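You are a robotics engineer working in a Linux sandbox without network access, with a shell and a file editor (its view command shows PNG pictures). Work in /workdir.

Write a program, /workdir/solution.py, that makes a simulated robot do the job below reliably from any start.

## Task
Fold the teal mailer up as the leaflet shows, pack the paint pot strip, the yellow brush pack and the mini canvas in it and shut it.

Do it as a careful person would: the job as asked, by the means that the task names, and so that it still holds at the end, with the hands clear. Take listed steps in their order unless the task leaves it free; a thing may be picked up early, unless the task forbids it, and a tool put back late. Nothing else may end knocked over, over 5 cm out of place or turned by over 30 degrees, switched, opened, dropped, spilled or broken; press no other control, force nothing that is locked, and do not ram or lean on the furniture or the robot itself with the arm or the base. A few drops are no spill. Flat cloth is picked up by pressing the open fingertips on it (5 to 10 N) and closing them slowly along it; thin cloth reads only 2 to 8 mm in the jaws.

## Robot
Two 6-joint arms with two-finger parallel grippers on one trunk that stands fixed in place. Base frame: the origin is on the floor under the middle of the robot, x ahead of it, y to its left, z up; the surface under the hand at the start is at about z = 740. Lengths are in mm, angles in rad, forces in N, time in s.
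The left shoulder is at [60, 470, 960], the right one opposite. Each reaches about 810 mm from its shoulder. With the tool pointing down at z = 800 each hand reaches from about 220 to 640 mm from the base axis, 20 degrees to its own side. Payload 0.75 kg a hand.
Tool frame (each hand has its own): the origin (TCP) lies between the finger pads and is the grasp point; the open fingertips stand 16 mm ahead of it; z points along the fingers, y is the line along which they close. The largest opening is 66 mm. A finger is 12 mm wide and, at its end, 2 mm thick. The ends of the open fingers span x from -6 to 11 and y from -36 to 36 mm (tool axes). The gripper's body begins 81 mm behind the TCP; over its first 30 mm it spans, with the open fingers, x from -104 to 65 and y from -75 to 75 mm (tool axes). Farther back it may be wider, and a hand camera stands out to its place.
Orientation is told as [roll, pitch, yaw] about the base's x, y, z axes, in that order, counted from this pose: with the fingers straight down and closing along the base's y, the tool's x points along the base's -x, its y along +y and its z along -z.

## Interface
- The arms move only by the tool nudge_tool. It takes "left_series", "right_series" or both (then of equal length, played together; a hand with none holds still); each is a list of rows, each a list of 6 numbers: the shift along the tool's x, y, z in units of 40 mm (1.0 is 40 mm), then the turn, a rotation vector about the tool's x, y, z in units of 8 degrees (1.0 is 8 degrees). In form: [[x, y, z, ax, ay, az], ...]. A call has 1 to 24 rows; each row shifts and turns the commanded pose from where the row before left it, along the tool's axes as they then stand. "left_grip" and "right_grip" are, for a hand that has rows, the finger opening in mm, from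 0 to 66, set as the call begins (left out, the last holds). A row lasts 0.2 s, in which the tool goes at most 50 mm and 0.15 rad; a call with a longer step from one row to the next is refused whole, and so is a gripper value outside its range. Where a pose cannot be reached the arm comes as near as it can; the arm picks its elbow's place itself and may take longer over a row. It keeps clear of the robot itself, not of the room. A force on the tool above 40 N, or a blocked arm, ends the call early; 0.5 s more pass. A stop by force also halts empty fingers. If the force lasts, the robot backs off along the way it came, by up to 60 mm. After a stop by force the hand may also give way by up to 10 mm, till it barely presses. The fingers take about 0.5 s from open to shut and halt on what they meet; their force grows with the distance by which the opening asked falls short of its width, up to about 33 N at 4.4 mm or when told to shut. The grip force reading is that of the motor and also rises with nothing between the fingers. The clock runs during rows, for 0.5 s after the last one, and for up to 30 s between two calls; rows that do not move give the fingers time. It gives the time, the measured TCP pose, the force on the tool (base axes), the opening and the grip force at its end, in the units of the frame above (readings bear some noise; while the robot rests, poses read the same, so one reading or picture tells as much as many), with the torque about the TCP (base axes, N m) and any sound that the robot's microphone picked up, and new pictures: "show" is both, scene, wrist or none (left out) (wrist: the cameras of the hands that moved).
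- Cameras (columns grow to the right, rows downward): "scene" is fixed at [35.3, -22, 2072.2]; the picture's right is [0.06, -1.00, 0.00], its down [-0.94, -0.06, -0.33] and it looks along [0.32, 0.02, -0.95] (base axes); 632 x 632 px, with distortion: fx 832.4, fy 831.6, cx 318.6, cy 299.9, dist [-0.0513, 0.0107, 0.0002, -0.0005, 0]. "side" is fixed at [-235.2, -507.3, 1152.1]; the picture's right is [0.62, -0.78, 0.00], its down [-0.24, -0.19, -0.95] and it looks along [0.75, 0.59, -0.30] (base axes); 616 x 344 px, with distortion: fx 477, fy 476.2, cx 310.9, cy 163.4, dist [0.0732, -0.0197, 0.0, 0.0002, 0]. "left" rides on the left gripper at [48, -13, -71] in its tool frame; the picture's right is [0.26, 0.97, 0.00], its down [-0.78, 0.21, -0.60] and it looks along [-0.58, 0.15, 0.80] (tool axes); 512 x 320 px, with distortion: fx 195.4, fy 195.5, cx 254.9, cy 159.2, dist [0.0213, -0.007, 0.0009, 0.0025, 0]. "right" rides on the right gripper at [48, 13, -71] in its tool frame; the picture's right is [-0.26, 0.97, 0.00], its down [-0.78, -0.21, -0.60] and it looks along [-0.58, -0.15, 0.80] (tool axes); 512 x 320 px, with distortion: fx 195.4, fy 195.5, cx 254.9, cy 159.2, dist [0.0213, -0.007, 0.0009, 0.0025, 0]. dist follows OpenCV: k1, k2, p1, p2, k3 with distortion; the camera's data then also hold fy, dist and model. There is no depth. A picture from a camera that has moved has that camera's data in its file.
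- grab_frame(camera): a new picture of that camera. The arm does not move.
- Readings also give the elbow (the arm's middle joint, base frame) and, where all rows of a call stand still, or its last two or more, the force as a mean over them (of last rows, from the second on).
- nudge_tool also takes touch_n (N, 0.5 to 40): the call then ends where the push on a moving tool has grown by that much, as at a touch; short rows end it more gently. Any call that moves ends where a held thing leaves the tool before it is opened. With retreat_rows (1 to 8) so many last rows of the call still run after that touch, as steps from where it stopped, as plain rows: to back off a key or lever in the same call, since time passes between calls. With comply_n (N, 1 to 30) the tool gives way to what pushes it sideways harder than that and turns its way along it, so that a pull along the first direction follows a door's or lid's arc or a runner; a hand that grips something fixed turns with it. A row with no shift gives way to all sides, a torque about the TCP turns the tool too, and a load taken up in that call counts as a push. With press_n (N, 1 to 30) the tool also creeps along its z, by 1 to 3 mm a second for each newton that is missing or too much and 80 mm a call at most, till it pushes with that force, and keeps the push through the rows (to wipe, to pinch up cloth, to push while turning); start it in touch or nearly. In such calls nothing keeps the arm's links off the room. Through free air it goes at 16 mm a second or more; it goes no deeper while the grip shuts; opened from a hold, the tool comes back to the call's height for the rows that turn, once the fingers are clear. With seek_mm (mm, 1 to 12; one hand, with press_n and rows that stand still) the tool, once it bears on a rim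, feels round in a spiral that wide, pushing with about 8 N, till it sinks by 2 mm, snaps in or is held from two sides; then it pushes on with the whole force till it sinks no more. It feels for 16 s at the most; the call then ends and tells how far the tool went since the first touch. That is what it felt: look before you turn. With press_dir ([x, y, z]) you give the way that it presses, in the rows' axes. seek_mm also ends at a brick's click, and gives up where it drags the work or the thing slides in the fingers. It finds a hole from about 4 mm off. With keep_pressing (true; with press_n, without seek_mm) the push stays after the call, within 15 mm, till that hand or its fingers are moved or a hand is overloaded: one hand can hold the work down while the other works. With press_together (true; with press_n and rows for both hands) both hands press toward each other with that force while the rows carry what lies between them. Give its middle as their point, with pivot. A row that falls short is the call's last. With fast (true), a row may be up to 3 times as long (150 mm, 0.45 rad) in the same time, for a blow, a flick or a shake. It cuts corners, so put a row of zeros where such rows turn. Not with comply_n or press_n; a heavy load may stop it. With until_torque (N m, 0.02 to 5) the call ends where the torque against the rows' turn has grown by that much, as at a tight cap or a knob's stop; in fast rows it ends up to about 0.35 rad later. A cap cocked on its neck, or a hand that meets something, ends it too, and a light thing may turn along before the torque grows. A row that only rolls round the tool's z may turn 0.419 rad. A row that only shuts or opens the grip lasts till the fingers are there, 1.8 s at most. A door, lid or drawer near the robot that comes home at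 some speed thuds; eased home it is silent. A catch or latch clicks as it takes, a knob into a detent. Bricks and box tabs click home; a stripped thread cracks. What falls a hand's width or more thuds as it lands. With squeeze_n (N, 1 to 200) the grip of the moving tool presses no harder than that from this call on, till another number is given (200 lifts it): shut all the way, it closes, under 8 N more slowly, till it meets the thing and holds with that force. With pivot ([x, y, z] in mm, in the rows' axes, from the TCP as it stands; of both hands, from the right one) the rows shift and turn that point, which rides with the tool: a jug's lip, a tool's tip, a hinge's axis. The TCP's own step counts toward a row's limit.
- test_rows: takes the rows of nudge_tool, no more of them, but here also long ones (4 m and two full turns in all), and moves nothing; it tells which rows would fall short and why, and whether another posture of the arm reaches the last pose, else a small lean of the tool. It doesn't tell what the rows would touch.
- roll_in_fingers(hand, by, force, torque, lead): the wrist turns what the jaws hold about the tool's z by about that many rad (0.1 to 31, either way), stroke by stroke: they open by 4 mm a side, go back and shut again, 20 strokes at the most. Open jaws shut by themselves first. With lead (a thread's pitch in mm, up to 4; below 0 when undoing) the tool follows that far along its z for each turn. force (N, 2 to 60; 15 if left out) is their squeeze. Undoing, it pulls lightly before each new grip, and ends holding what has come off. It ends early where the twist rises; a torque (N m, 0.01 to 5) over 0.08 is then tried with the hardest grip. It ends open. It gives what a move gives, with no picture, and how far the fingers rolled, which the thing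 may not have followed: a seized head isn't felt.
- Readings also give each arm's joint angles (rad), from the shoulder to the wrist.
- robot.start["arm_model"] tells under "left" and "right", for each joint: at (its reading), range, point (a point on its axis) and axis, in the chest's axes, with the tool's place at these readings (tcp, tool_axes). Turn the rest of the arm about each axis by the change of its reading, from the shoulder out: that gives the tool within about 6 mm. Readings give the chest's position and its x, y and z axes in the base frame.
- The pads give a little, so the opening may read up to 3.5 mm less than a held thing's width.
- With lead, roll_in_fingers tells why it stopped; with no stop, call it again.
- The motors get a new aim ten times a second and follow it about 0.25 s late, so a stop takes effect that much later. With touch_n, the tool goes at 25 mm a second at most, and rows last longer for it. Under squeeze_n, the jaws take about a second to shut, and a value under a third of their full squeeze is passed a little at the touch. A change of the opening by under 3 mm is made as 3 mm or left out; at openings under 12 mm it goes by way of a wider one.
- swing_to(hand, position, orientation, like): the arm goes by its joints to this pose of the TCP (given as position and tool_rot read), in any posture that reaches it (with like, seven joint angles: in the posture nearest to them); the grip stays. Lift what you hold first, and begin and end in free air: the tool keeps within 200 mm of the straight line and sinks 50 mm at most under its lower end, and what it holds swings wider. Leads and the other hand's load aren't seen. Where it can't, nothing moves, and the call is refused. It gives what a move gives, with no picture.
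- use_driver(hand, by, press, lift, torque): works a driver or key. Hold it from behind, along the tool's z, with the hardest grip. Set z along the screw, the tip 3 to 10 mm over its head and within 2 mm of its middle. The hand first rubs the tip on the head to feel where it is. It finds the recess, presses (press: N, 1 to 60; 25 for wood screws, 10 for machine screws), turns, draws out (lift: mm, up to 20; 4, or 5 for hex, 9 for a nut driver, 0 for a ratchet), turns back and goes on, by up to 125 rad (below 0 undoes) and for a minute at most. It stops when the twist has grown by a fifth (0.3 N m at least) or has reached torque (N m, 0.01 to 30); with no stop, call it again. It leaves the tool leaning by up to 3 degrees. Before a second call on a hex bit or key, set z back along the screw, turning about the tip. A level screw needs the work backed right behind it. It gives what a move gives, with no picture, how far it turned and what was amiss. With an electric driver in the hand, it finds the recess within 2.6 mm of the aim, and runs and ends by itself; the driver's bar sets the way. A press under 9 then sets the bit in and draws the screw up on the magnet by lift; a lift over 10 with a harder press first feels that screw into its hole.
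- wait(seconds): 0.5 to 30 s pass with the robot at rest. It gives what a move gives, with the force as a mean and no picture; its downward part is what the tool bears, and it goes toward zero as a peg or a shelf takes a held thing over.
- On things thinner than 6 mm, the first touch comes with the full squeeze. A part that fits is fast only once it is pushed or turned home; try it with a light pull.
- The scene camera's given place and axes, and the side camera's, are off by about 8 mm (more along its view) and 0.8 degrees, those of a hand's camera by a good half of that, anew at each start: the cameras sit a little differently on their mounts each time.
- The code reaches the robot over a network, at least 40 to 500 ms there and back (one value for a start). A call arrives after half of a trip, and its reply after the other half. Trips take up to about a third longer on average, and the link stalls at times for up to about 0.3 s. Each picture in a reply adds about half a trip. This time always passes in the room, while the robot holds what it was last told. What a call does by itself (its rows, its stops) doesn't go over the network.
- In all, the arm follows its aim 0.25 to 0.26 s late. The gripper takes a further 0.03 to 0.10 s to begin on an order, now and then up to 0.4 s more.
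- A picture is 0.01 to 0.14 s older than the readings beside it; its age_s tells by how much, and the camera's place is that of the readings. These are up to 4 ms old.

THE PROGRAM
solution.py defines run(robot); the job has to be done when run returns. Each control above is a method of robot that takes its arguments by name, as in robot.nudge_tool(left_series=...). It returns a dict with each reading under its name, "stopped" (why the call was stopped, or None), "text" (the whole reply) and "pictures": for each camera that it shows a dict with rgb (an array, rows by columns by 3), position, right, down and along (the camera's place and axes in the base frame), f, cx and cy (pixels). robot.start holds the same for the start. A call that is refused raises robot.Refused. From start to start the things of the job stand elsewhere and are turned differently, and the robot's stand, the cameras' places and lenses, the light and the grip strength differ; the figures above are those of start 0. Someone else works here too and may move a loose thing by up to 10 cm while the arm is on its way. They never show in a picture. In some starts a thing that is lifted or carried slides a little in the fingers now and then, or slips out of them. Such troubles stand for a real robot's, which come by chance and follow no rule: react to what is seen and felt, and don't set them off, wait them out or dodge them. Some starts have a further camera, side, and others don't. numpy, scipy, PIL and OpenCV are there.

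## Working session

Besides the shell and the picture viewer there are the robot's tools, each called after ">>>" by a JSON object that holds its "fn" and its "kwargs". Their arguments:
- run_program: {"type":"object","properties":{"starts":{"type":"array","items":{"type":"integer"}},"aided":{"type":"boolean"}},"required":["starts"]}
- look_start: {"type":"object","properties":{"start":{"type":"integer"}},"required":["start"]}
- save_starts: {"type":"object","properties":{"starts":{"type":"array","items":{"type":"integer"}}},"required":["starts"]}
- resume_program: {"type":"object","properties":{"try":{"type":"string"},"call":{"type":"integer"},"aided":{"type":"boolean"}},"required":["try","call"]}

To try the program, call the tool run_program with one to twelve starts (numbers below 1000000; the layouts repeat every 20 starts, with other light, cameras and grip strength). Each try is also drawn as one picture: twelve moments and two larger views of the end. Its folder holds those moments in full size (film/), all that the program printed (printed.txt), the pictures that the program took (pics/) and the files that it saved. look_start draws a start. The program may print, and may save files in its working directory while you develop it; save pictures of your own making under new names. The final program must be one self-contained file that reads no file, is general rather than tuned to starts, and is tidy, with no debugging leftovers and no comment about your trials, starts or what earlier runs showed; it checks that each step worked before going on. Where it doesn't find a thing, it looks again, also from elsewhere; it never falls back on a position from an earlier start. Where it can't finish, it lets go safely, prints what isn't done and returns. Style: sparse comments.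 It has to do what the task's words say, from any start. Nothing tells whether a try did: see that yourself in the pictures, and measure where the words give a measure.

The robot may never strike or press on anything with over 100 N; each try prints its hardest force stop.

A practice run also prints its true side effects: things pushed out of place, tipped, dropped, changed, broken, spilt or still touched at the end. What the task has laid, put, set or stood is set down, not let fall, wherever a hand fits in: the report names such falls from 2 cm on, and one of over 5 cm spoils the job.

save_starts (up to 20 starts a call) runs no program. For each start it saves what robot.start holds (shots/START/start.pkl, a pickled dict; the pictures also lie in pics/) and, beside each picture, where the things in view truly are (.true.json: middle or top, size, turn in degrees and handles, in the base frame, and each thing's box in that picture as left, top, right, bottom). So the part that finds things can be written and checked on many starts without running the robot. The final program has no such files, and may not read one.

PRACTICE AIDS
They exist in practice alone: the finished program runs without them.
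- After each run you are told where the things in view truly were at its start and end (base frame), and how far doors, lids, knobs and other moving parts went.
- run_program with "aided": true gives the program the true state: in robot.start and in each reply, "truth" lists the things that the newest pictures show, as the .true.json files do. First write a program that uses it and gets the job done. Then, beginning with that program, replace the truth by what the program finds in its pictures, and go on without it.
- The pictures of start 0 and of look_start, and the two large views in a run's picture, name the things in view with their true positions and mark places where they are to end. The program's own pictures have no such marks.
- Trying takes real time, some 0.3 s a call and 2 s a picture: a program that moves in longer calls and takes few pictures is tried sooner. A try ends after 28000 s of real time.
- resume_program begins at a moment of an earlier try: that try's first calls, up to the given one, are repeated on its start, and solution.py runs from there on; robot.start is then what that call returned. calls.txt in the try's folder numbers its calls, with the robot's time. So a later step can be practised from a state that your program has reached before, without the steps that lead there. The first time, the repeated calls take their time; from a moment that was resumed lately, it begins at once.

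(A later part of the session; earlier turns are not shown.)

View /workdir/tmp/leaf.png

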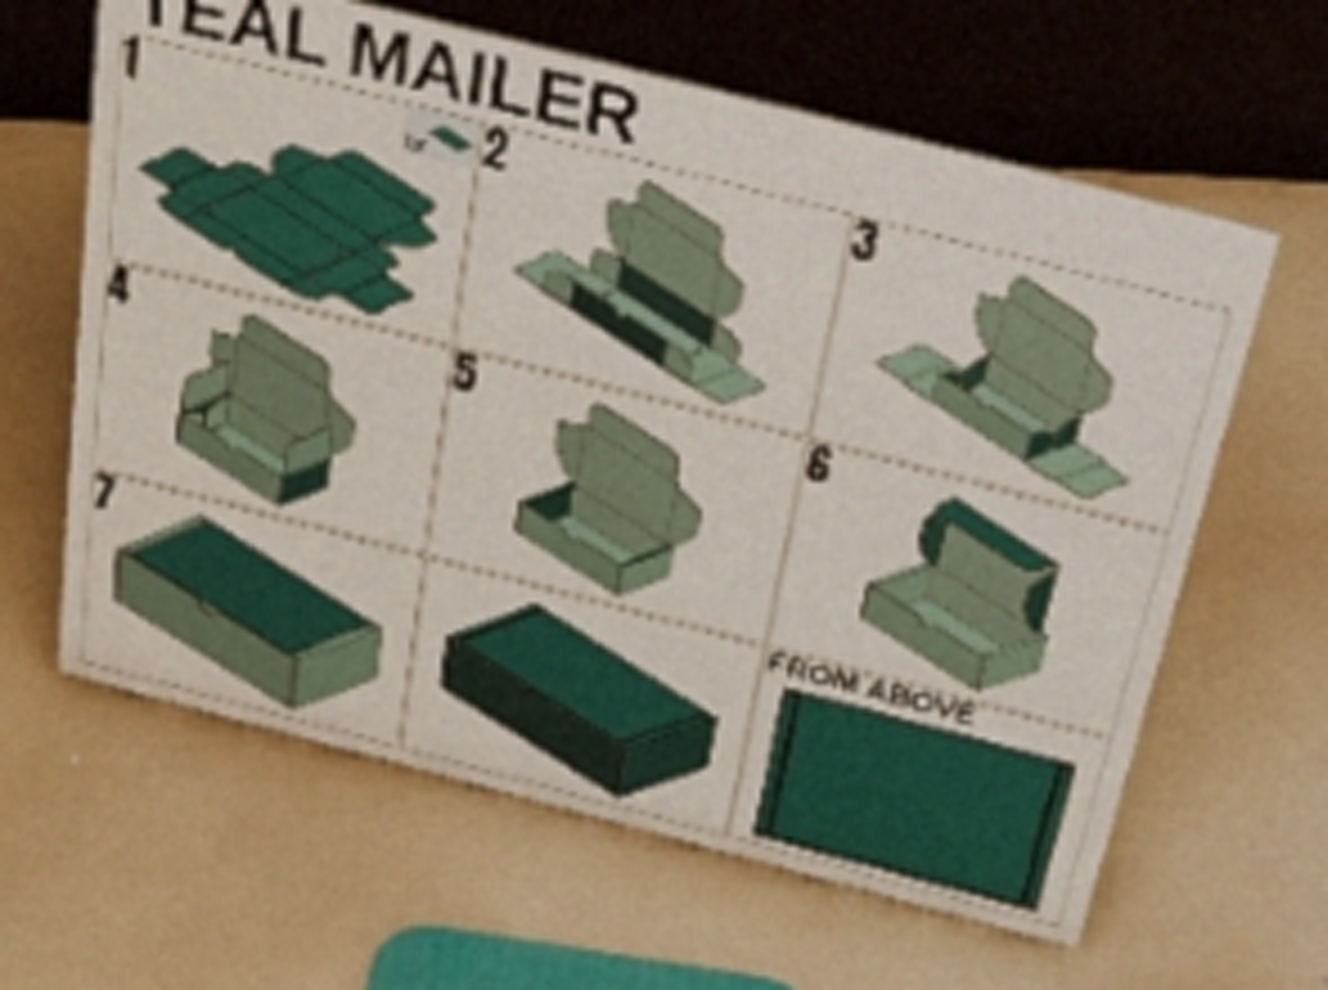

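View /workdir/tmp/all1.png

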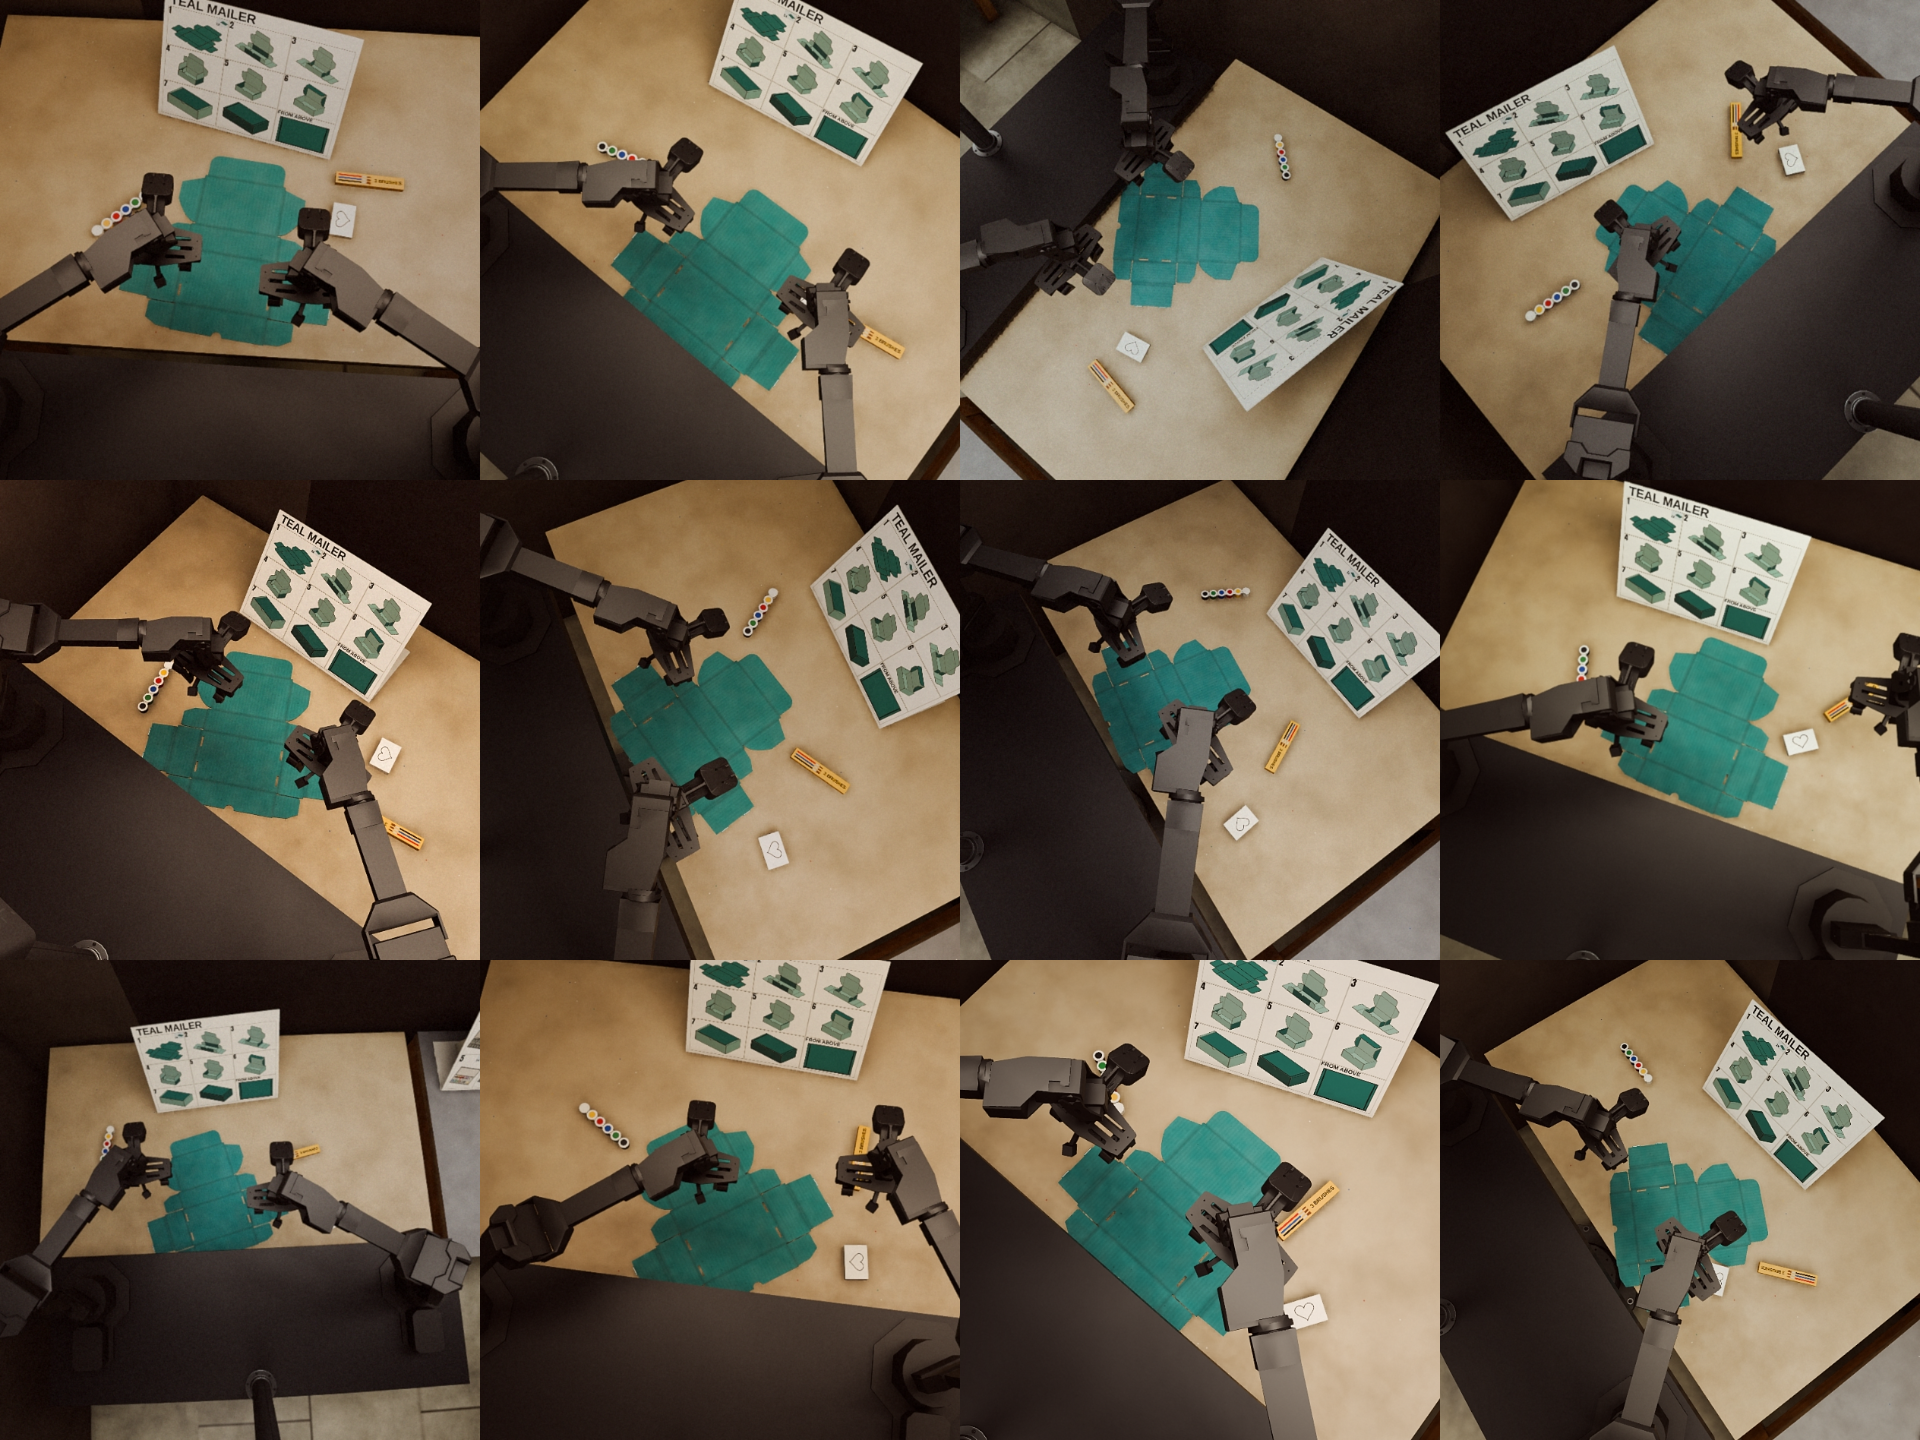

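View /workdir/tmp/all2.png

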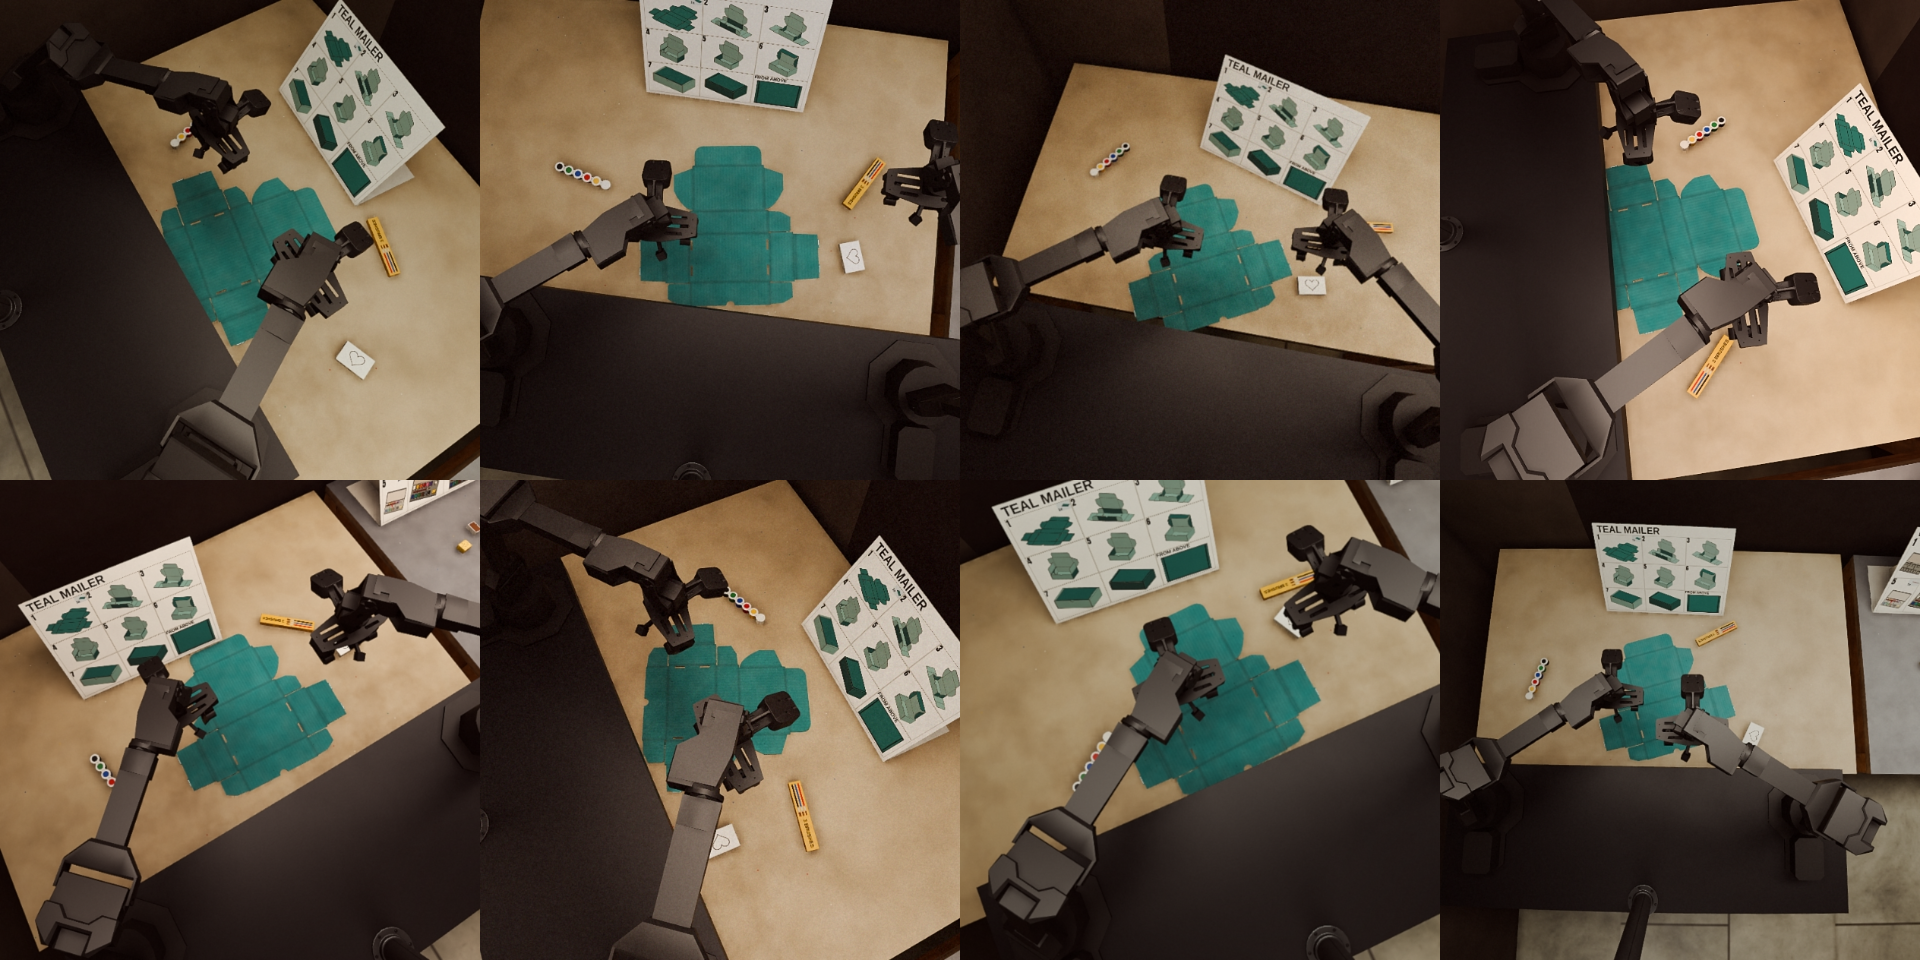

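```bash
cd /workdir; cat > tmp/tab.py <<'E'
import json,glob,pickle,numpy as np
names=set()
for s in range(20):
    T={}
    for f in glob.glob(f'shots/{s}/pics/*.true.json'):
        for t in json.load(open(f))['things']: T[t['name']]=t
    d=pickle.load(open(f'shots/{s}/start.pkl','rb'))
    m=T['teal mailer']
    print(s,m['centre'],m['size'],m['yaw'],m['foot_top_z'],'|',*[(T[n]['centre'][:2],T[n]['size'],T[n]['yaw']) if n in T else None for n in ['paint pot strip','yellow brush pack','mini canvas']])
    print('    sh',d['arm_model']['left']['point'][1],d['arm_model']['right']['point'][1],d['chest position'],list(d['pictures']),d['pictures']['scene']['position'],d['pictures']['scene']['f'],d['left_position'],d['right_position'])
    names|=set(T)
print(names)
E
python3 tmp/tab.py
```

```text
0 [363.0, 41.0, 741.0] [206.0, 123.0, 3.0] -96.0 [740.0, 743.0] | ([504.0, 285.0], [154.0, 24.0, 19.0], -47.0) ([616.0, -268.0], [155.0, 28.0, 16.0], -93.0) ([518.0, -208.0], [76.0, 51.0, 16.0], -7.0)
    sh [60.0, 470.0, 0.0] [60.0, -470.0, 0.0] [0.0, -0.0, 960.0] ['scene', 'right', 'left', 'side'] [  35.3  -22.  2072.2] 832.4 [322.1, 146.0, 1037.3] [269.6, -104.3, 1059.3]
1 [275.0, -28.0, 741.0] [206.0, 123.0, 3.0] -89.0 [740.0, 743.0] | ([431.0, 335.0], [154.0, 24.0, 19.0], 106.0) ([459.0, -357.0], [155.0, 28.0, 16.0], -81.0) ([427.0, -202.0], [76.0, 51.0, 16.0], 117.0)
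    sh [60.0, 470.0, 0.0] [60.0, -470.0, 0.0] [-0.2, -0.1, 959.9] ['scene', 'right', 'left', 'side'] [ 181.2 -160.8 2142.6] 820.5 [332.4, 121.8, 1031.4] [358.0, -214.8, 1025.6]
2 [328.0, 112.0, 741.0] [206.0, 123.0, 3.0] -57.0 [740.0, 743.0] | ([494.0, 516.0], [154.0, 24.0, 19.0], -46.0) ([499.0, -297.0], [155.0, 28.0, 16.0], -10.0) ([484.0, -188.0], [76.0, 51.0, 16.0], -170.0)
    sh [60.0, 470.0, 0.0] [60.0, -470.0, 0.0] [-0.2, -0.1, 960.1] ['scene', 'right', 'left', 'side'] [ 652.8  -94.8 1809.1] 510.8 [316.7, 157.9, 1032.0] [331.9, -117.4, 999.5]
3 [266.0, 21.0, 741.0] [206.0, 123.0, 3.0] -76.0 [740.0, 743.0] | ([469.0, 351.0], [154.0, 24.0, 19.0], -97.0) ([486.0, -291.0], [155.0, 28.0, 16.0], 137.0) ([326.0, -336.0], [76.0, 51.0, 16.0], -29.0)
    sh [60.0, 470.0, 0.0] [60.0, -470.0, 0.0] [0.1, 0.0, 960.1] ['scene', 'right', 'left', 'side'] [ 109.7  215.9 2125.6] 739.1 [327.3, 133.9, 1027.2] [377.3, -252.2, 994.0]
4 [328.0, 43.0, 741.0] [206.0, 123.0, 3.0] -63.0 [740.0, 743.0] | ([355.0, 326.0], [154.0, 24.0, 19.0], -169.0) ([410.0, -327.0], [155.0, 28.0, 16.0], 97.0) ([550.0, -226.0], [76.0, 51.0, 16.0], 8.0)
    sh [60.0, 470.0, 0.0] [60.0, -470.0, 0.0] [0.1, 0.2, 960.0] ['scene', 'right', 'left', 'side'] [ -47.6 -247.5 2067.9] 766.5 [329.5, 128.0, 1025.3] [313.2, -164.3, 1043.6]
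5 [328.0, 46.0, 741.0] [206.0, 123.0, 3.0] -78.0 [740.0, 743.0] | ([654.0, 282.0], [154.0, 24.0, 19.0], -146.0) ([612.0, -151.0], [155.0, 28.0, 16.0], -59.0) ([430.0, -272.0], [76.0, 51.0, 16.0], -96.0)
    sh [60.0, 470.0, 0.0] [60.0, -470.0, 0.0] [0.0, 0.1, 959.8] ['scene', 'right', 'left', 'side'] [ 353.6 -126.1 1790.4] 572.5 [380.6, 170.4, 963.5] [272.1, -97.6, 1067.2]
6 [323.0, 116.0, 741.0] [206.0, 123.0, 3.0] -97.0 [740.0, 743.0] | ([722.0, 313.0], [154.0, 24.0, 19.0], 153.0) ([577.0, -181.0], [155.0, 28.0, 16.0], -154.0) ([369.0, -283.0], [76.0, 51.0, 16.0], -173.0)
    sh [60.0, 470.0, 0.0] [60.0, -470.0, 0.0] [-0.1, -0.0, 960.2] ['scene', 'right', 'left', 'side'] [ 252.  -275.2 1746.1] 496.9 [325.3, 138.3, 1051.2] [327.6, -131.4, 1054.5]
7 [312.0, -65.0, 741.0] [206.0, 123.0, 3.0] -94.0 [740.0, 743.0] | ([402.0, 263.0], [154.0, 24.0, 19.0], 17.0) ([558.0, -398.0], [155.0, 28.0, 16.0], -39.0) ([417.0, -304.0], [76.0, 51.0, 16.0], -58.0)
    sh [60.0, 470.0, 0.0] [60.0, -470.0, 0.0] [-0.0, 0.1, 960.0] ['scene', 'right', 'left', 'side'] [ 167.7 -101.  1834.9] 591.9 [283.1, 58.8, 1057.0] [457.4, -373.2, 1007.7]
8 [281.0, 109.0, 741.0] [206.0, 123.0, 3.0] -75.0 [740.0, 743.0] | ([534.0, 475.0], [154.0, 24.0, 19.0], 169.0) ([481.0, -166.0], [155.0, 28.0, 16.0], -77.0) ([264.0, -251.0], [76.0, 51.0, 16.0], 25.0)
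    sh [60.0, 470.0, 0.0] [60.0, -470.0, 0.0] [-0.1, 0.0, 960.0] ['scene', 'right', 'left', 'side'] [ 198.5   23.3 1851. ] 445.6 [366.4, 261.6, 993.4] [283.5, -52.8, 1060.7]
9 [301.0, -62.0, 741.0] [206.0, 123.0, 3.0] -56.0 [740.0, 743.0] | ([527.0, 271.0], [154.0, 24.0, 19.0], -125.0) ([523.0, -327.0], [155.0, 28.0, 16.0], -6.0) ([280.0, -337.0], [76.0, 51.0, 16.0], -174.0)
    sh [60.0, 470.0, 0.0] [60.0, -470.0, 0.0] [-0.1, 0.1, 959.9] ['scene', 'right', 'left', 'side'] [  38.5  -78.6 2133.4] 825.9 [352.5, 18.8, 996.9] [356.8, -296.6, 1053.5]
10 [286.0, 10.0, 741.0] [206.0, 123.0, 3.0] -92.0 [740.0, 743.0] | ([467.0, 305.0], [154.0, 24.0, 19.0], 61.0) ([518.0, -186.0], [155.0, 28.0, 16.0], -9.0) ([357.0, -305.0], [76.0, 51.0, 16.0], -34.0)
    sh [60.0, 470.0, 0.0] [60.0, -470.0, 0.0] [-0.0, 0.1, 960.0] ['scene', 'right', 'left', 'side'] [ 221.4 -161.9 1806.6] 704.0 [324.9, 139.1, 1004.2] [323.3, -142.3, 1043.6]
11 [356.0, -95.0, 741.0] [206.0, 123.0, 3.0] -117.0 [740.0, 743.0] | ([575.0, 341.0], [154.0, 24.0, 19.0], 90.0) ([560.0, -404.0], [155.0, 28.0, 16.0], 131.0) ([398.0, -308.0], [76.0, 51.0, 16.0], -141.0)
    sh [60.0, 470.0, 0.0] [60.0, -470.0, 0.0] [0.0, 0.0, 959.9] ['scene', 'right', 'left', 'side'] [ 308.9 -274.4 1830.9] 535.1 [347.2, 63.0, 1007.9] [340.2, -242.4, 1033.3]
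12 [283.0, -102.0, 741.0] [206.0, 123.0, 3.0] -100.0 [740.0, 743.0] | ([393.0, 249.0], [154.0, 24.0, 19.0], 18.0) ([641.0, -304.0], [155.0, 28.0, 16.0], 74.0) ([417.0, -490.0], [76.0, 51.0, 16.0], -69.0)
    sh [60.0, 470.0, 0.0] [60.0, -470.0, 0.0] [-0.0, 0.1, 960.2] ['scene', 'right', 'left', 'side'] [ 164.1 -414.8 1746.2] 555.6 [352.2, 6.9, 982.6] [341.3, -311.5, 1007.5]
13 [307.0, -22.0, 741.0] [206.0, 123.0, 3.0] -82.0 [740.0, 743.0] | ([467.0, 380.0], [154.0, 24.0, 19.0], 76.0) ([541.0, -344.0], [155.0, 28.0, 16.0], 149.0) ([347.0, -329.0], [76.0, 51.0, 16.0], -162.0)
    sh [60.0, 470.0, 0.0] [60.0, -470.0, 0.0] [-0.1, 0.1, 960.1] ['scene', 'right', 'left', 'side'] [ 251.6   -7.8 1856.7] 577.2 [331.5, 120.1, 982.9] [440.6, -338.8, 1048.4]
14 [339.0, 36.0, 741.0] [206.0, 123.0, 3.0] -63.0 [740.0, 743.0] | ([659.0, 412.0], [154.0, 24.0, 19.0], -35.0) ([571.0, -391.0], [155.0, 28.0, 16.0], 98.0) ([368.0, -245.0], [76.0, 51.0, 16.0], -81.0)
    sh [60.0, 470.0, 0.0] [60.0, -470.0, 0.0] [0.1, 0.1, 960.0] ['scene', 'right', 'left', 'side'] [  81.6    2.3 1834.8] 527.9 [326.3, 136.3, 1030.4] [365.4, -201.2, 999.1]
15 [252.0, -54.0, 741.0] [206.0, 123.0, 3.0] -84.0 [740.0, 743.0] | ([453.0, 234.0], [154.0, 24.0, 19.0], 29.0) ([379.0, -378.0], [155.0, 28.0, 16.0], 47.0) ([426.0, -247.0], [76.0, 51.0, 16.0], -86.0)
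    sh [60.0, 470.0, 0.0] [60.0, -470.0, 0.0] [0.2, -0.1, 959.9] ['scene', 'right', 'left', 'side'] [ 318.7 -346.8 1717.3] 518.9 [285.2, 48.5, 1036.8] [424.6, -275.4, 995.1]
16 [350.0, -20.0, 741.0] [206.0, 123.0, 3.0] -93.0 [740.0, 743.0] | ([442.0, 382.0], [154.0, 24.0, 19.0], 10.0) ([593.0, -249.0], [155.0, 28.0, 16.0], 50.0) ([454.0, -358.0], [76.0, 51.0, 16.0], 92.0)
    sh [60.0, 470.0, 0.0] [60.0, -470.0, 0.0] [-0.0, 0.1, 960.0] ['scene', 'right', 'left', 'side'] [ 151.3  147.6 1762.6] 516.1 [392.4, 142.6, 974.4] [367.7, -197.9, 1034.2]
17 [338.0, 100.0, 741.0] [206.0, 123.0, 3.0] -114.0 [740.0, 743.0] | ([580.0, 298.0], [154.0, 24.0, 19.0], 110.0) ([451.0, -267.0], [155.0, 28.0, 16.0], -103.0) ([258.0, -238.0], [76.0, 51.0, 16.0], 177.0)
    sh [60.0, 470.0, 0.0] [60.0, -470.0, 0.0] [0.1, -0.1, 960.0] ['scene', 'right', 'left', 'side'] [ 237.6 -311.7 1723.5] 556.7 [329.0, 129.0, 1013.5] [321.4, -147.6, 1032.9]
18 [296.0, -3.0, 741.0] [206.0, 123.0, 3.0] -87.0 [740.0, 743.0] | ([330.0, 306.0], [154.0, 24.0, 19.0], 127.0) ([543.0, -291.0], [155.0, 28.0, 16.0], 88.0) ([455.0, -252.0], [76.0, 51.0, 16.0], -152.0)
    sh [60.0, 470.0, 0.0] [60.0, -470.0, 0.0] [-0.1, -0.1, 960.0] ['scene', 'right', 'left', 'side'] [ 179.5   95.1 1785.9] 590.8 [344.9, 72.1, 963.3] [366.2, -200.9, 1027.8]
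19 [342.0, -56.0, 741.0] [206.0, 123.0, 3.0] -74.0 [740.0, 743.0] | ([468.0, 399.0], [154.0, 24.0, 19.0], -19.0) ([644.0, -223.0], [155.0, 28.0, 16.0], 118.0) ([286.0, -345.0], [76.0, 51.0, 16.0], 155.0)
    sh [60.0, 470.0, 0.0] [60.0, -470.0, 0.0] [-0.1, -0.0, 960.0] ['scene', 'right', 'left', 'side'] [ 198.5  -99.2 1836.6] 423.9 [346.6, 66.2, 965.9] [261.2, -125.5, 1072.5]
{'teal mailer right wall top', 'teal mailer inside', 'teal mailer left outer wall', 'teal mailer right lid wing', 'mini canvas', 'teal mailer front wall', 'teal mailer right front ear', 'teal mailer left inner wall', 'teal mailer back wall', 'teal mailer lid', 'paint pot strip', 'teal mailer left wall top', 'teal mailer', 'teal mailer right back ear', 'teal mailer left back ear', 'teal mailer left lid wing', 'teal mailer tuck flap', 'teal mailer left front ear', 'yellow brush pack', 'teal mailer right inner wall', 'teal mailer right outer wall'}
```

```bash
cd /workdir; cat > tmp/tab2.py <<'E'
import json,glob,pickle,numpy as np,collections
acc=collections.defaultdict(list)
for s in range(20):
    T={}
    for f in glob.glob(f'shots/{s}/pics/*.true.json'):
        for t in json.load(open(f))['things']: T[t['name']]=t
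    m=T['teal mailer']; 
    a=np.radians(m['yaw']+90)
    c=np.array(m['centre'][:2])
    # refine angle from centres
    if 'teal mailer left inner wall' in T and 'teal mailer right inner wall' in T:
        d=np.array(T['teal mailer left inner wall']['centre'])-T['teal mailer right inner wall']['centre']
        a=np.arctan2(-d[0],d[1])
    R=np.array([[np.cos(a),np.sin(a)],[-np.sin(a),np.cos(a)]])
    for n,t in T.items():
        if n.startswith('teal'):
            for k in ['centre','pivot','top']:
                if k in t: acc[n,k].append(R@(np.array(t[k][:2])-c))
            if 'handles' in t:
                for i,h in enumerate(t['handles']): acc[n,'h%d'%i].append(R@(np.array(h[:2])-c))
            if 'axis' in t: acc[n,'axis'].append(R@np.array(t['axis'][:2]))
            if 'shut_open' in t: acc[n,'so'].append(t['shut_open'])
for k in sorted(acc): print(k,np.round(np.mean(acc[k],0),1),np.round(np.std(acc[k],0),1),len(acc[k]))
E
python3 tmp/tab2.py
```

```text
('teal mailer', 'centre') [0. 0.] [0. 0.] 20
('teal mailer back wall', 'axis') [-0. -1.] [0. 0.] 17
('teal mailer back wall', 'centre') [91.2  0. ] [0.3 0.5] 17
('teal mailer back wall', 'pivot') [61.5  0.1] [0.3 0.6] 17
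('teal mailer back wall', 'so') [90.  0.] [0. 0.] 17
('teal mailer front wall', 'axis') [-0.  1.] [0. 0.] 12
('teal mailer front wall', 'centre') [-90.8  -0.1] [0.4 0.2] 12
('teal mailer front wall', 'pivot') [-61.5  -0. ] [0.3 0.2] 12
('teal mailer front wall', 'so') [90.  0.] [0. 0.] 12
('teal mailer inside', 'top') [ 4.  -0.1] [0.4 0.3] 20
('teal mailer left back ear', 'axis') [ 1. -0.] [0. 0.] 20
('teal mailer left back ear', 'centre') [ 89.8 127.3] [0.5 0.7] 20
('teal mailer left back ear', 'h0') [ 85.9 149.2] [0.6 0.5] 20
('teal mailer left back ear', 'pivot') [91.9 99.9] [0.5 0.6] 20
('teal mailer left back ear', 'so') [90.  0.] [0. 0.] 20
('teal mailer left front ear', 'axis') [ 1. -0.] [0. 0.] 17
('teal mailer left front ear', 'centre') [-89.6 127.3] [0.7 0.4] 17
('teal mailer left front ear', 'h0') [-85.7 149.5] [0.7 0.4] 17
('teal mailer left front ear', 'pivot') [-91.7  99.8] [0.5 0.4] 17
('teal mailer left front ear', 'so') [90.  0.] [0. 0.] 17
('teal mailer left inner wall', 'axis') [1. 0.] [0. 0.] 18
('teal mailer left inner wall', 'centre') [-1.000e-01  1.983e+02] [0.5 0.4] 18
('teal mailer left inner wall', 'h0') [-1.000e-01  2.194e+02] [0.6 0.3] 18
('teal mailer left inner wall', 'pivot') [-1.000e-01  1.691e+02] [0.4 0.4] 18
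('teal mailer left inner wall', 'so') [90.  0.] [0. 0.] 18
('teal mailer left lid wing', 'axis') [ 1. -0.] [0. 0.] 12
('teal mailer left lid wing', 'centre') [181.8 113.8] [0.5 0.9] 12
('teal mailer left lid wing', 'h0') [194.9 134.1] [0.4 0.7] 12
('teal mailer left lid wing', 'pivot') [178.7  92. ] [0.3 0.9] 12
('teal mailer left lid wing', 'so') [90.  0.] [0. 0.] 12
('teal mailer left outer wall', 'axis') [ 1. -0.] [0. 0.] 20
('teal mailer left outer wall', 'centre') [1.00e-01 1.33e+02] [0.5 0.4] 20
('teal mailer left outer wall', 'pivot') [ -0.  103.2] [0.6 0.3] 20
('teal mailer left outer wall', 'so') [90.  0.] [0. 0.] 20
('teal mailer left wall top', 'axis') [ 1. -0.] [0. 0.] 20
('teal mailer left wall top', 'centre') [  0.2 165.7] [0.6 0.4] 20
('teal mailer left wall top', 'pivot') [ -0.  162.4] [0.6 0.3] 20
('teal mailer left wall top', 'so') [90.  0.] [0. 0.] 20
('teal mailer lid', 'axis') [ 0. -1.] [0. 0.] 7
('teal mailer lid', 'centre') [1.804e+02 1.000e-01] [0.4 0.9] 7
('teal mailer lid', 'pivot') [1.204e+02 1.000e-01] [0.3 0.5] 7
('teal mailer lid', 'so') [90.  0.] [0. 0.] 7
('teal mailer right back ear', 'axis') [-1. -0.] [0. 0.] 14
('teal mailer right back ear', 'centre') [  89.6 -127.3] [0.6 0.5] 14
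('teal mailer right back ear', 'h0') [  85.7 -149.5] [0.7 0.7] 14
('teal mailer right back ear', 'pivot') [ 91.8 -99.9] [0.7 0.6] 14
('teal mailer right back ear', 'so') [90.  0.] [0. 0.] 14
('teal mailer right front ear', 'axis') [-1.  0.] [0. 0.] 6
('teal mailer right front ear', 'centre') [ -89.7 -127.3] [0.4 0.4] 6
('teal mailer right front ear', 'h0') [ -86.2 -149.2] [0.4 0.3] 6
('teal mailer right front ear', 'pivot') [-91.8 -99.9] [0.5 0.2] 6
('teal mailer right front ear', 'so') [90.  0.] [0. 0.] 6
('teal mailer right inner wall', 'axis') [-1.  0.] [0. 0.] 17
('teal mailer right inner wall', 'centre') [-1.000e-01 -1.984e+02] [0.4 0.3] 17
('teal mailer right inner wall', 'h0') [-2.000e-01 -2.194e+02] [0.7 0.3] 17
('teal mailer right inner wall', 'pivot') [-1.000e-01 -1.692e+02] [0.5 0.3] 17
('teal mailer right inner wall', 'so') [90.  0.] [0. 0.] 17
('teal mailer right lid wing', 'axis') [-1. -0.] [0. 0.] 5
('teal mailer right lid wing', 'centre') [ 181.5 -113.9] [0.2 0.2] 5
('teal mailer right lid wing', 'h0') [ 194.8 -134. ] [0.4 0.5] 5
('teal mailer right lid wing', 'pivot') [178.6 -92. ] [0.6 0.6] 5
('teal mailer right lid wing', 'so') [90.  0.] [0. 0.] 5
('teal mailer right outer wall', 'axis') [-1.  0.] [0. 0.] 15
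('teal mailer right outer wall', 'centre') [  -0.  -133.1] [0.6 0.4] 15
('teal mailer right outer wall', 'pivot') [  -0.  -103.4] [0.4 0.4] 15
('teal mailer right outer wall', 'so') [90.  0.] [0. 0.] 15
('teal mailer right wall top', 'axis') [-1.  0.] [0. 0.] 17
('teal mailer right wall top', 'centre') [-1.000e-01 -1.659e+02] [0.5 0.4] 17
('teal mailer right wall top', 'pivot') [  -0.2 -162.4] [0.4 0.3] 17
('teal mailer right wall top', 'so') [90.  0.] [0. 0.] 17
('teal mailer tuck flap', 'axis') [ 0. -1.] [0. 0.] 3
('teal mailer tuck flap', 'centre') [266.    0.3] [0.3 1.6] 3
('teal mailer tuck flap', 'h0') [284.    0.5] [0.6 1.7] 3
('teal mailer tuck flap', 'pivot') [240.2   0.5] [0.4 1. ] 3
('teal mailer tuck flap', 'so') [90.  0.] [0. 0.] 3
```

```bash
cd /workdir; cat > tmp/ortho.py <<'E'
import json,glob,pickle,numpy as np,cv2
def proj(cam,P):
    P=np.asarray(P,float)-cam['position']
    x=P@cam['right'];y=P@cam['down'];z=P@cam['along']
    x=x/z;y=y/z;k1,k2,p1,p2,k3=cam['dist'];r2=x*x+y*y
    g=1+k1*r2+k2*r2*r2+k3*r2**3
    return np.stack([cam['f']*(x*g+2*p1*x*y+p2*(r2+2*x*x))+cam['cx'],cam['fy']*(y*g+p1*(r2+2*y*y)+2*p2*x*y)+cam['cy']],-1)
outs=[]
for s in [1,2,13,7]:
    T={}
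    for f in glob.glob(f'shots/{s}/pics/*.true.json'):
        for t in json.load(open(f))['things']: T[t['name']]=t
    d=pickle.load(open(f'shots/{s}/start.pkl','rb'))
    m=T['teal mailer']; a=np.radians(m['yaw']+90); c=np.array(m['centre'][:2])
    u,v=np.meshgrid(np.arange(340,-160,-0.6),np.arange(270,-270,-0.6),indexing='ij')
    P=np.stack([c[0]+u*np.cos(a)-v*np.sin(a),c[1]+u*np.sin(a)+v*np.cos(a),0*u+742],-1)
    q=proj(d['pictures']['scene'],P).astype(np.float32)
    outs.append(cv2.remap(d['pictures']['scene']['rgb'][...,::-1],q[...,0],q[...,1],cv2.INTER_CUBIC))
o=np.vstack([np.hstack(outs[:2]),np.hstack(outs[2:])])
cv2.imwrite('tmp/o.png',np.clip(o*1.4,0,255).astype(np.uint8))
E
python3 tmp/ortho.py
```

```text
(no output)
```

View /workdir/tmp/o.png

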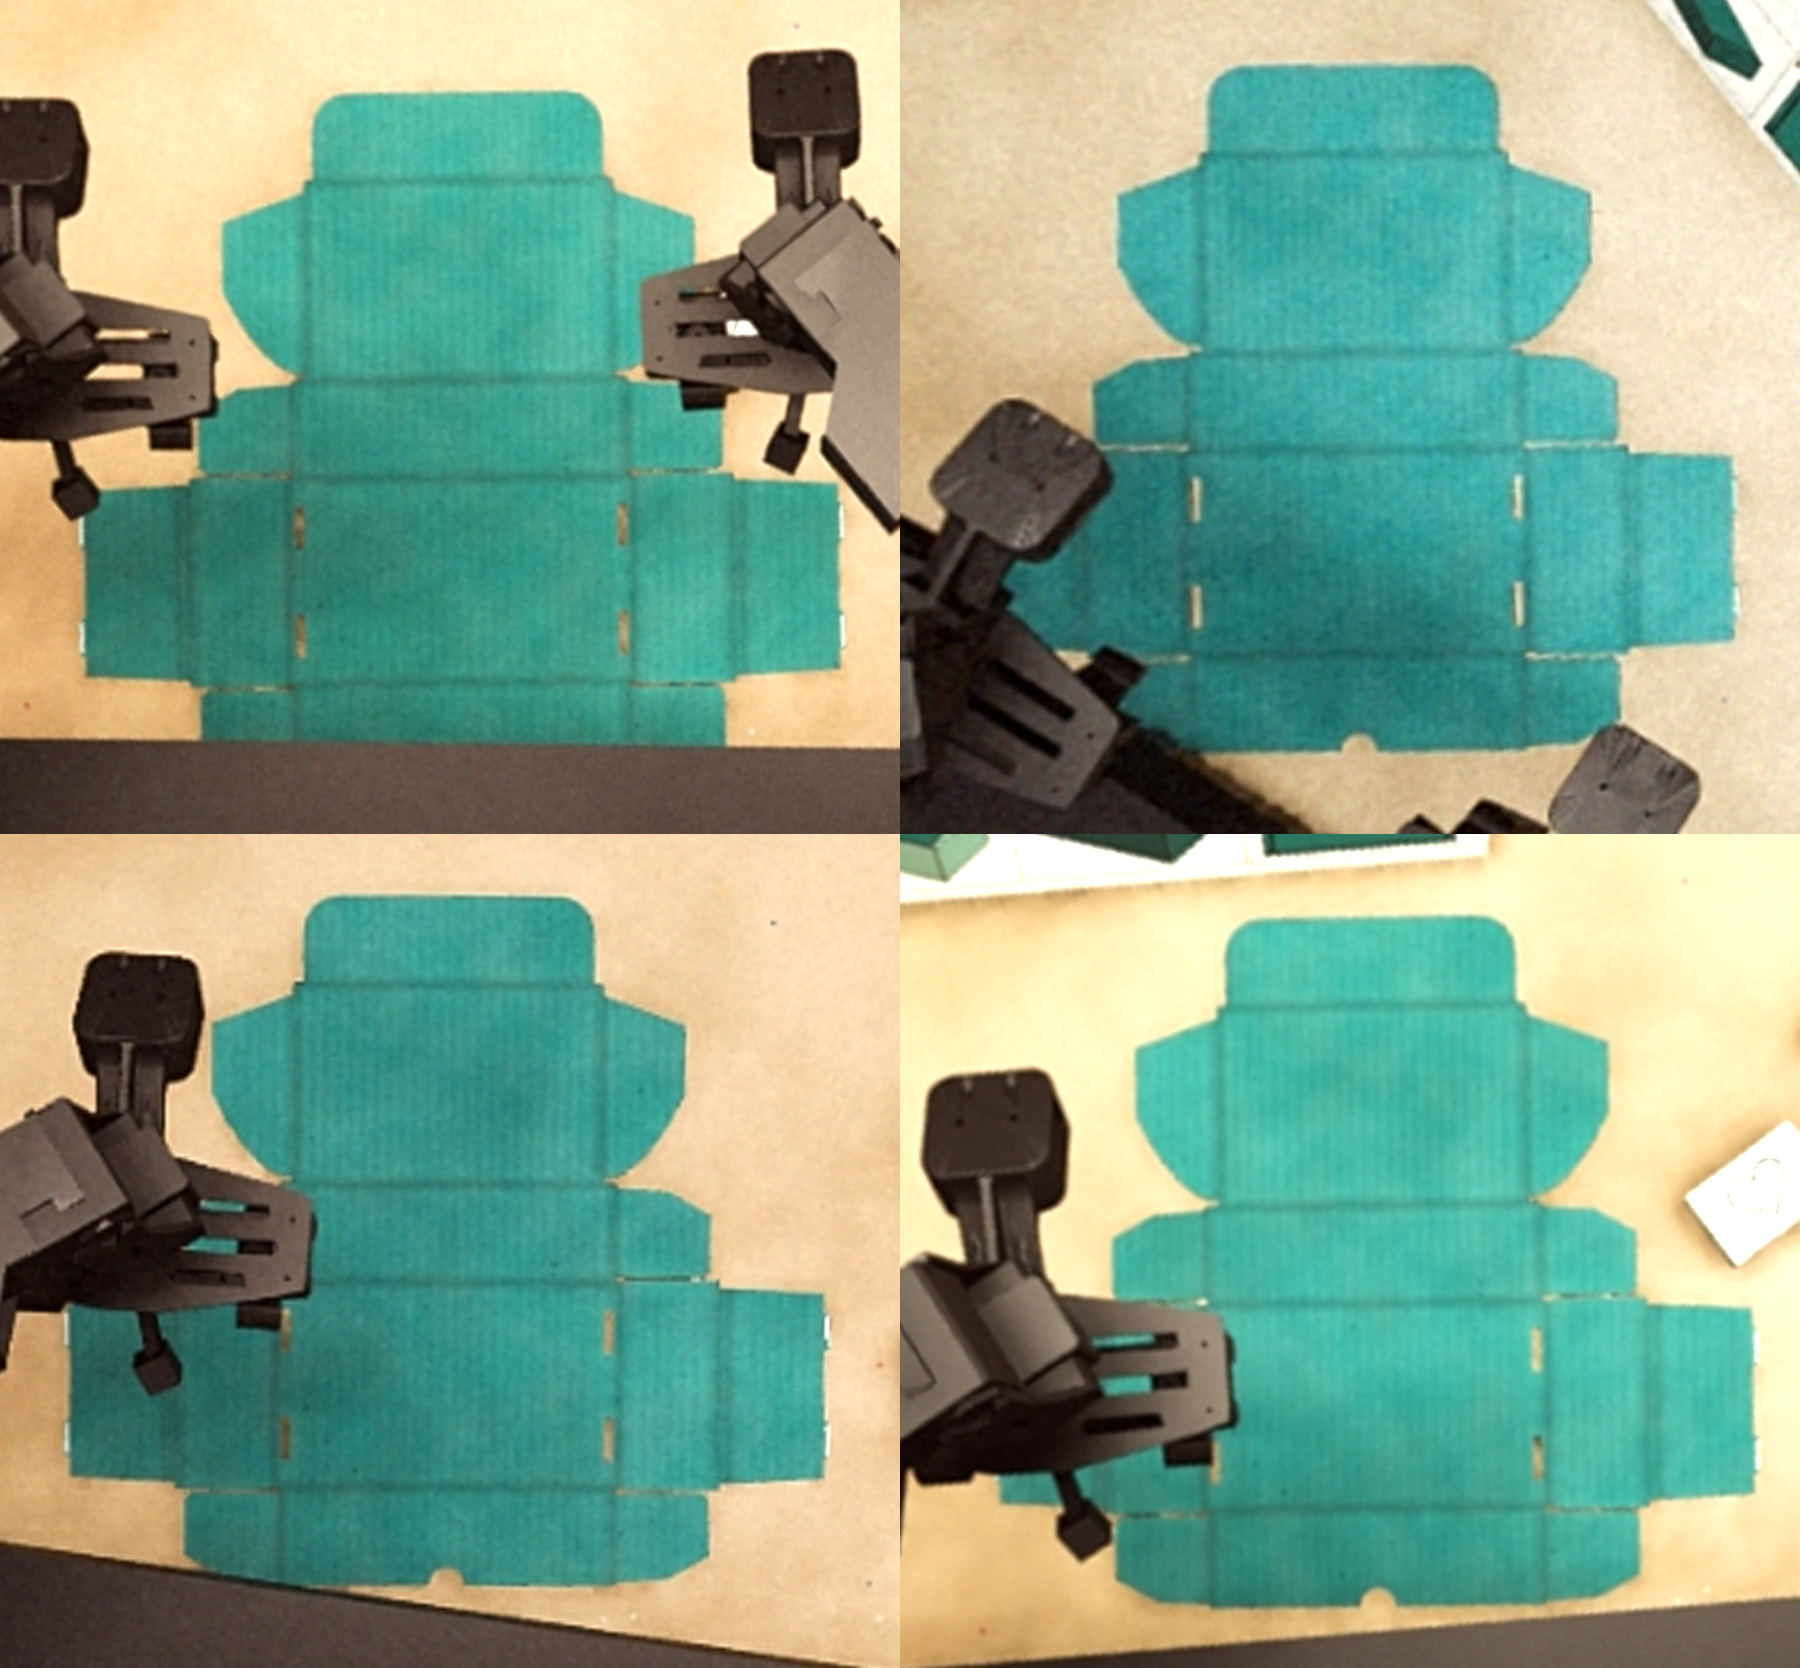

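```bash
mkdir -p /workdir/dev && cd /workdir/dev && cat > base0.py <<'E'
import time
import numpy as np
import cv2
from scipy.spatial.transform import Rotation as Rot
np.set_printoptions(precision=1, suppress=True, linewidth=200)
R0 = np.diag([-1.0, 1.0, -1.0])
def rpy2R(r): return Rot.from_euler('xyz', r).as_matrix() @ R0
def rv(R): return Rot.from_matrix(R).as_rotvec()
def ex(v): return Rot.from_rotvec(v).as_matrix()
def rows_between(p, R, p1, R1, step=25., astep=0.12, n=None):
    w = rv(R.T @ R1)
    if n is None:
        n = max(1, int(np.ceil(max(np.linalg.norm(p1 - p) / step, np.linalg.norm(w) / astep))))
    out = []
    for i in range(n):
        Ri = R @ ex(w * i / n)
        out.append([*(Ri.T @ (p1 - p) / n / 40), *(w / n / np.radians(8))])
    return [[float(x) for x in r] for r in out]
E
cat > e1.py <<'E'
def run(robot):
    s = robot.start
    C = {h: [np.array(s[h + '_position']), rpy2R(s[h + '_tool_rot'])] for h in ('left', 'right')}
    def rep(r, tag):
        for h in C:
            p = np.array(r[h + '_position']); R = rpy2R(r[h + '_tool_rot'])
            print(tag, h, 't', r['t'], 'cmd', C[h][0], 'err', p - C[h][0], 'rot', np.degrees(rv(R @ C[h][1].T)), 'F', r[h + '_contact_force'], r['stopped'], 'real', round(time.time() - t0, 1))
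    def go(tag, show=None, **k):
        a = {}
        n = max(len(rows_between(*C[h], np.array(v[0], float), rpy2R(v[1]))) for h, v in k.items())
        for h, v in k.items():
            a[h + '_series'] = rows_between(*C[h], np.array(v[0], float), rpy2R(v[1]), n=n)
            C[h] = [np.array(v[0], float), rpy2R(v[1])]
        if show: a['show'] = show
        r = robot.nudge_tool(**a); rep(r, tag); return r
    t0 = time.time()
    print(s.keys()); print([t['name'] for t in s.get('truth', [])] if isinstance(s.get('truth'), list) else s.get('truth'))
    r = go('a', 'both', left=([400, 330, 1000], [0, 0, 0]), right=([400, -330, 1000], [0, 0, 0]))
    print(r['text']); print(r.keys())
    for i in range(3):
        r = robot.nudge_tool(left_series=[[0] * 6], right_series=[[0] * 6]); rep(r, 'zero')
    print(r.get('truth'))
    r = go('b', 'both', left=([350, 130, 880], [0, 0, 0]), right=([350, -160, 880], [0, 0, 0]))
    for i in range(3):
        r = robot.nudge_tool(left_series=[[0] * 6], right_series=[[0] * 6]); rep(r, 'zero')
    for dy in (2, 4, 6, 8, 6, 4, 2, 0):
        r = go('c', None, left=([350, 130 + dy, 880], [0, 0, 0]), right=([350, -160, 880 + dy], [0, 0, 0]))
    r = go('d', 'both', left=([350, 130, 850], [-0.6, 0, 0]), right=([350, -160, 850], [0.6, 0, 0]))
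    r = go('e', 'both', left=([350, 130, 850], [-0.0, 0, -1.57]), right=([350, -160, 850], [0.0, 0, 1.57]))
    r = robot.grab_frame(camera='side')
    r = robot.nudge_tool(left_series=[[0] * 6]*3, right_series=[[0] * 6]*3, left_grip=0, right_grip=0, show='both'); rep(r, 'shut')
    print(r['text'])
    r = robot.grab_frame(camera='side')
    print(r.keys())
E
cat base0.py e1.py > ../solution.py
```

```text
(no output)
```

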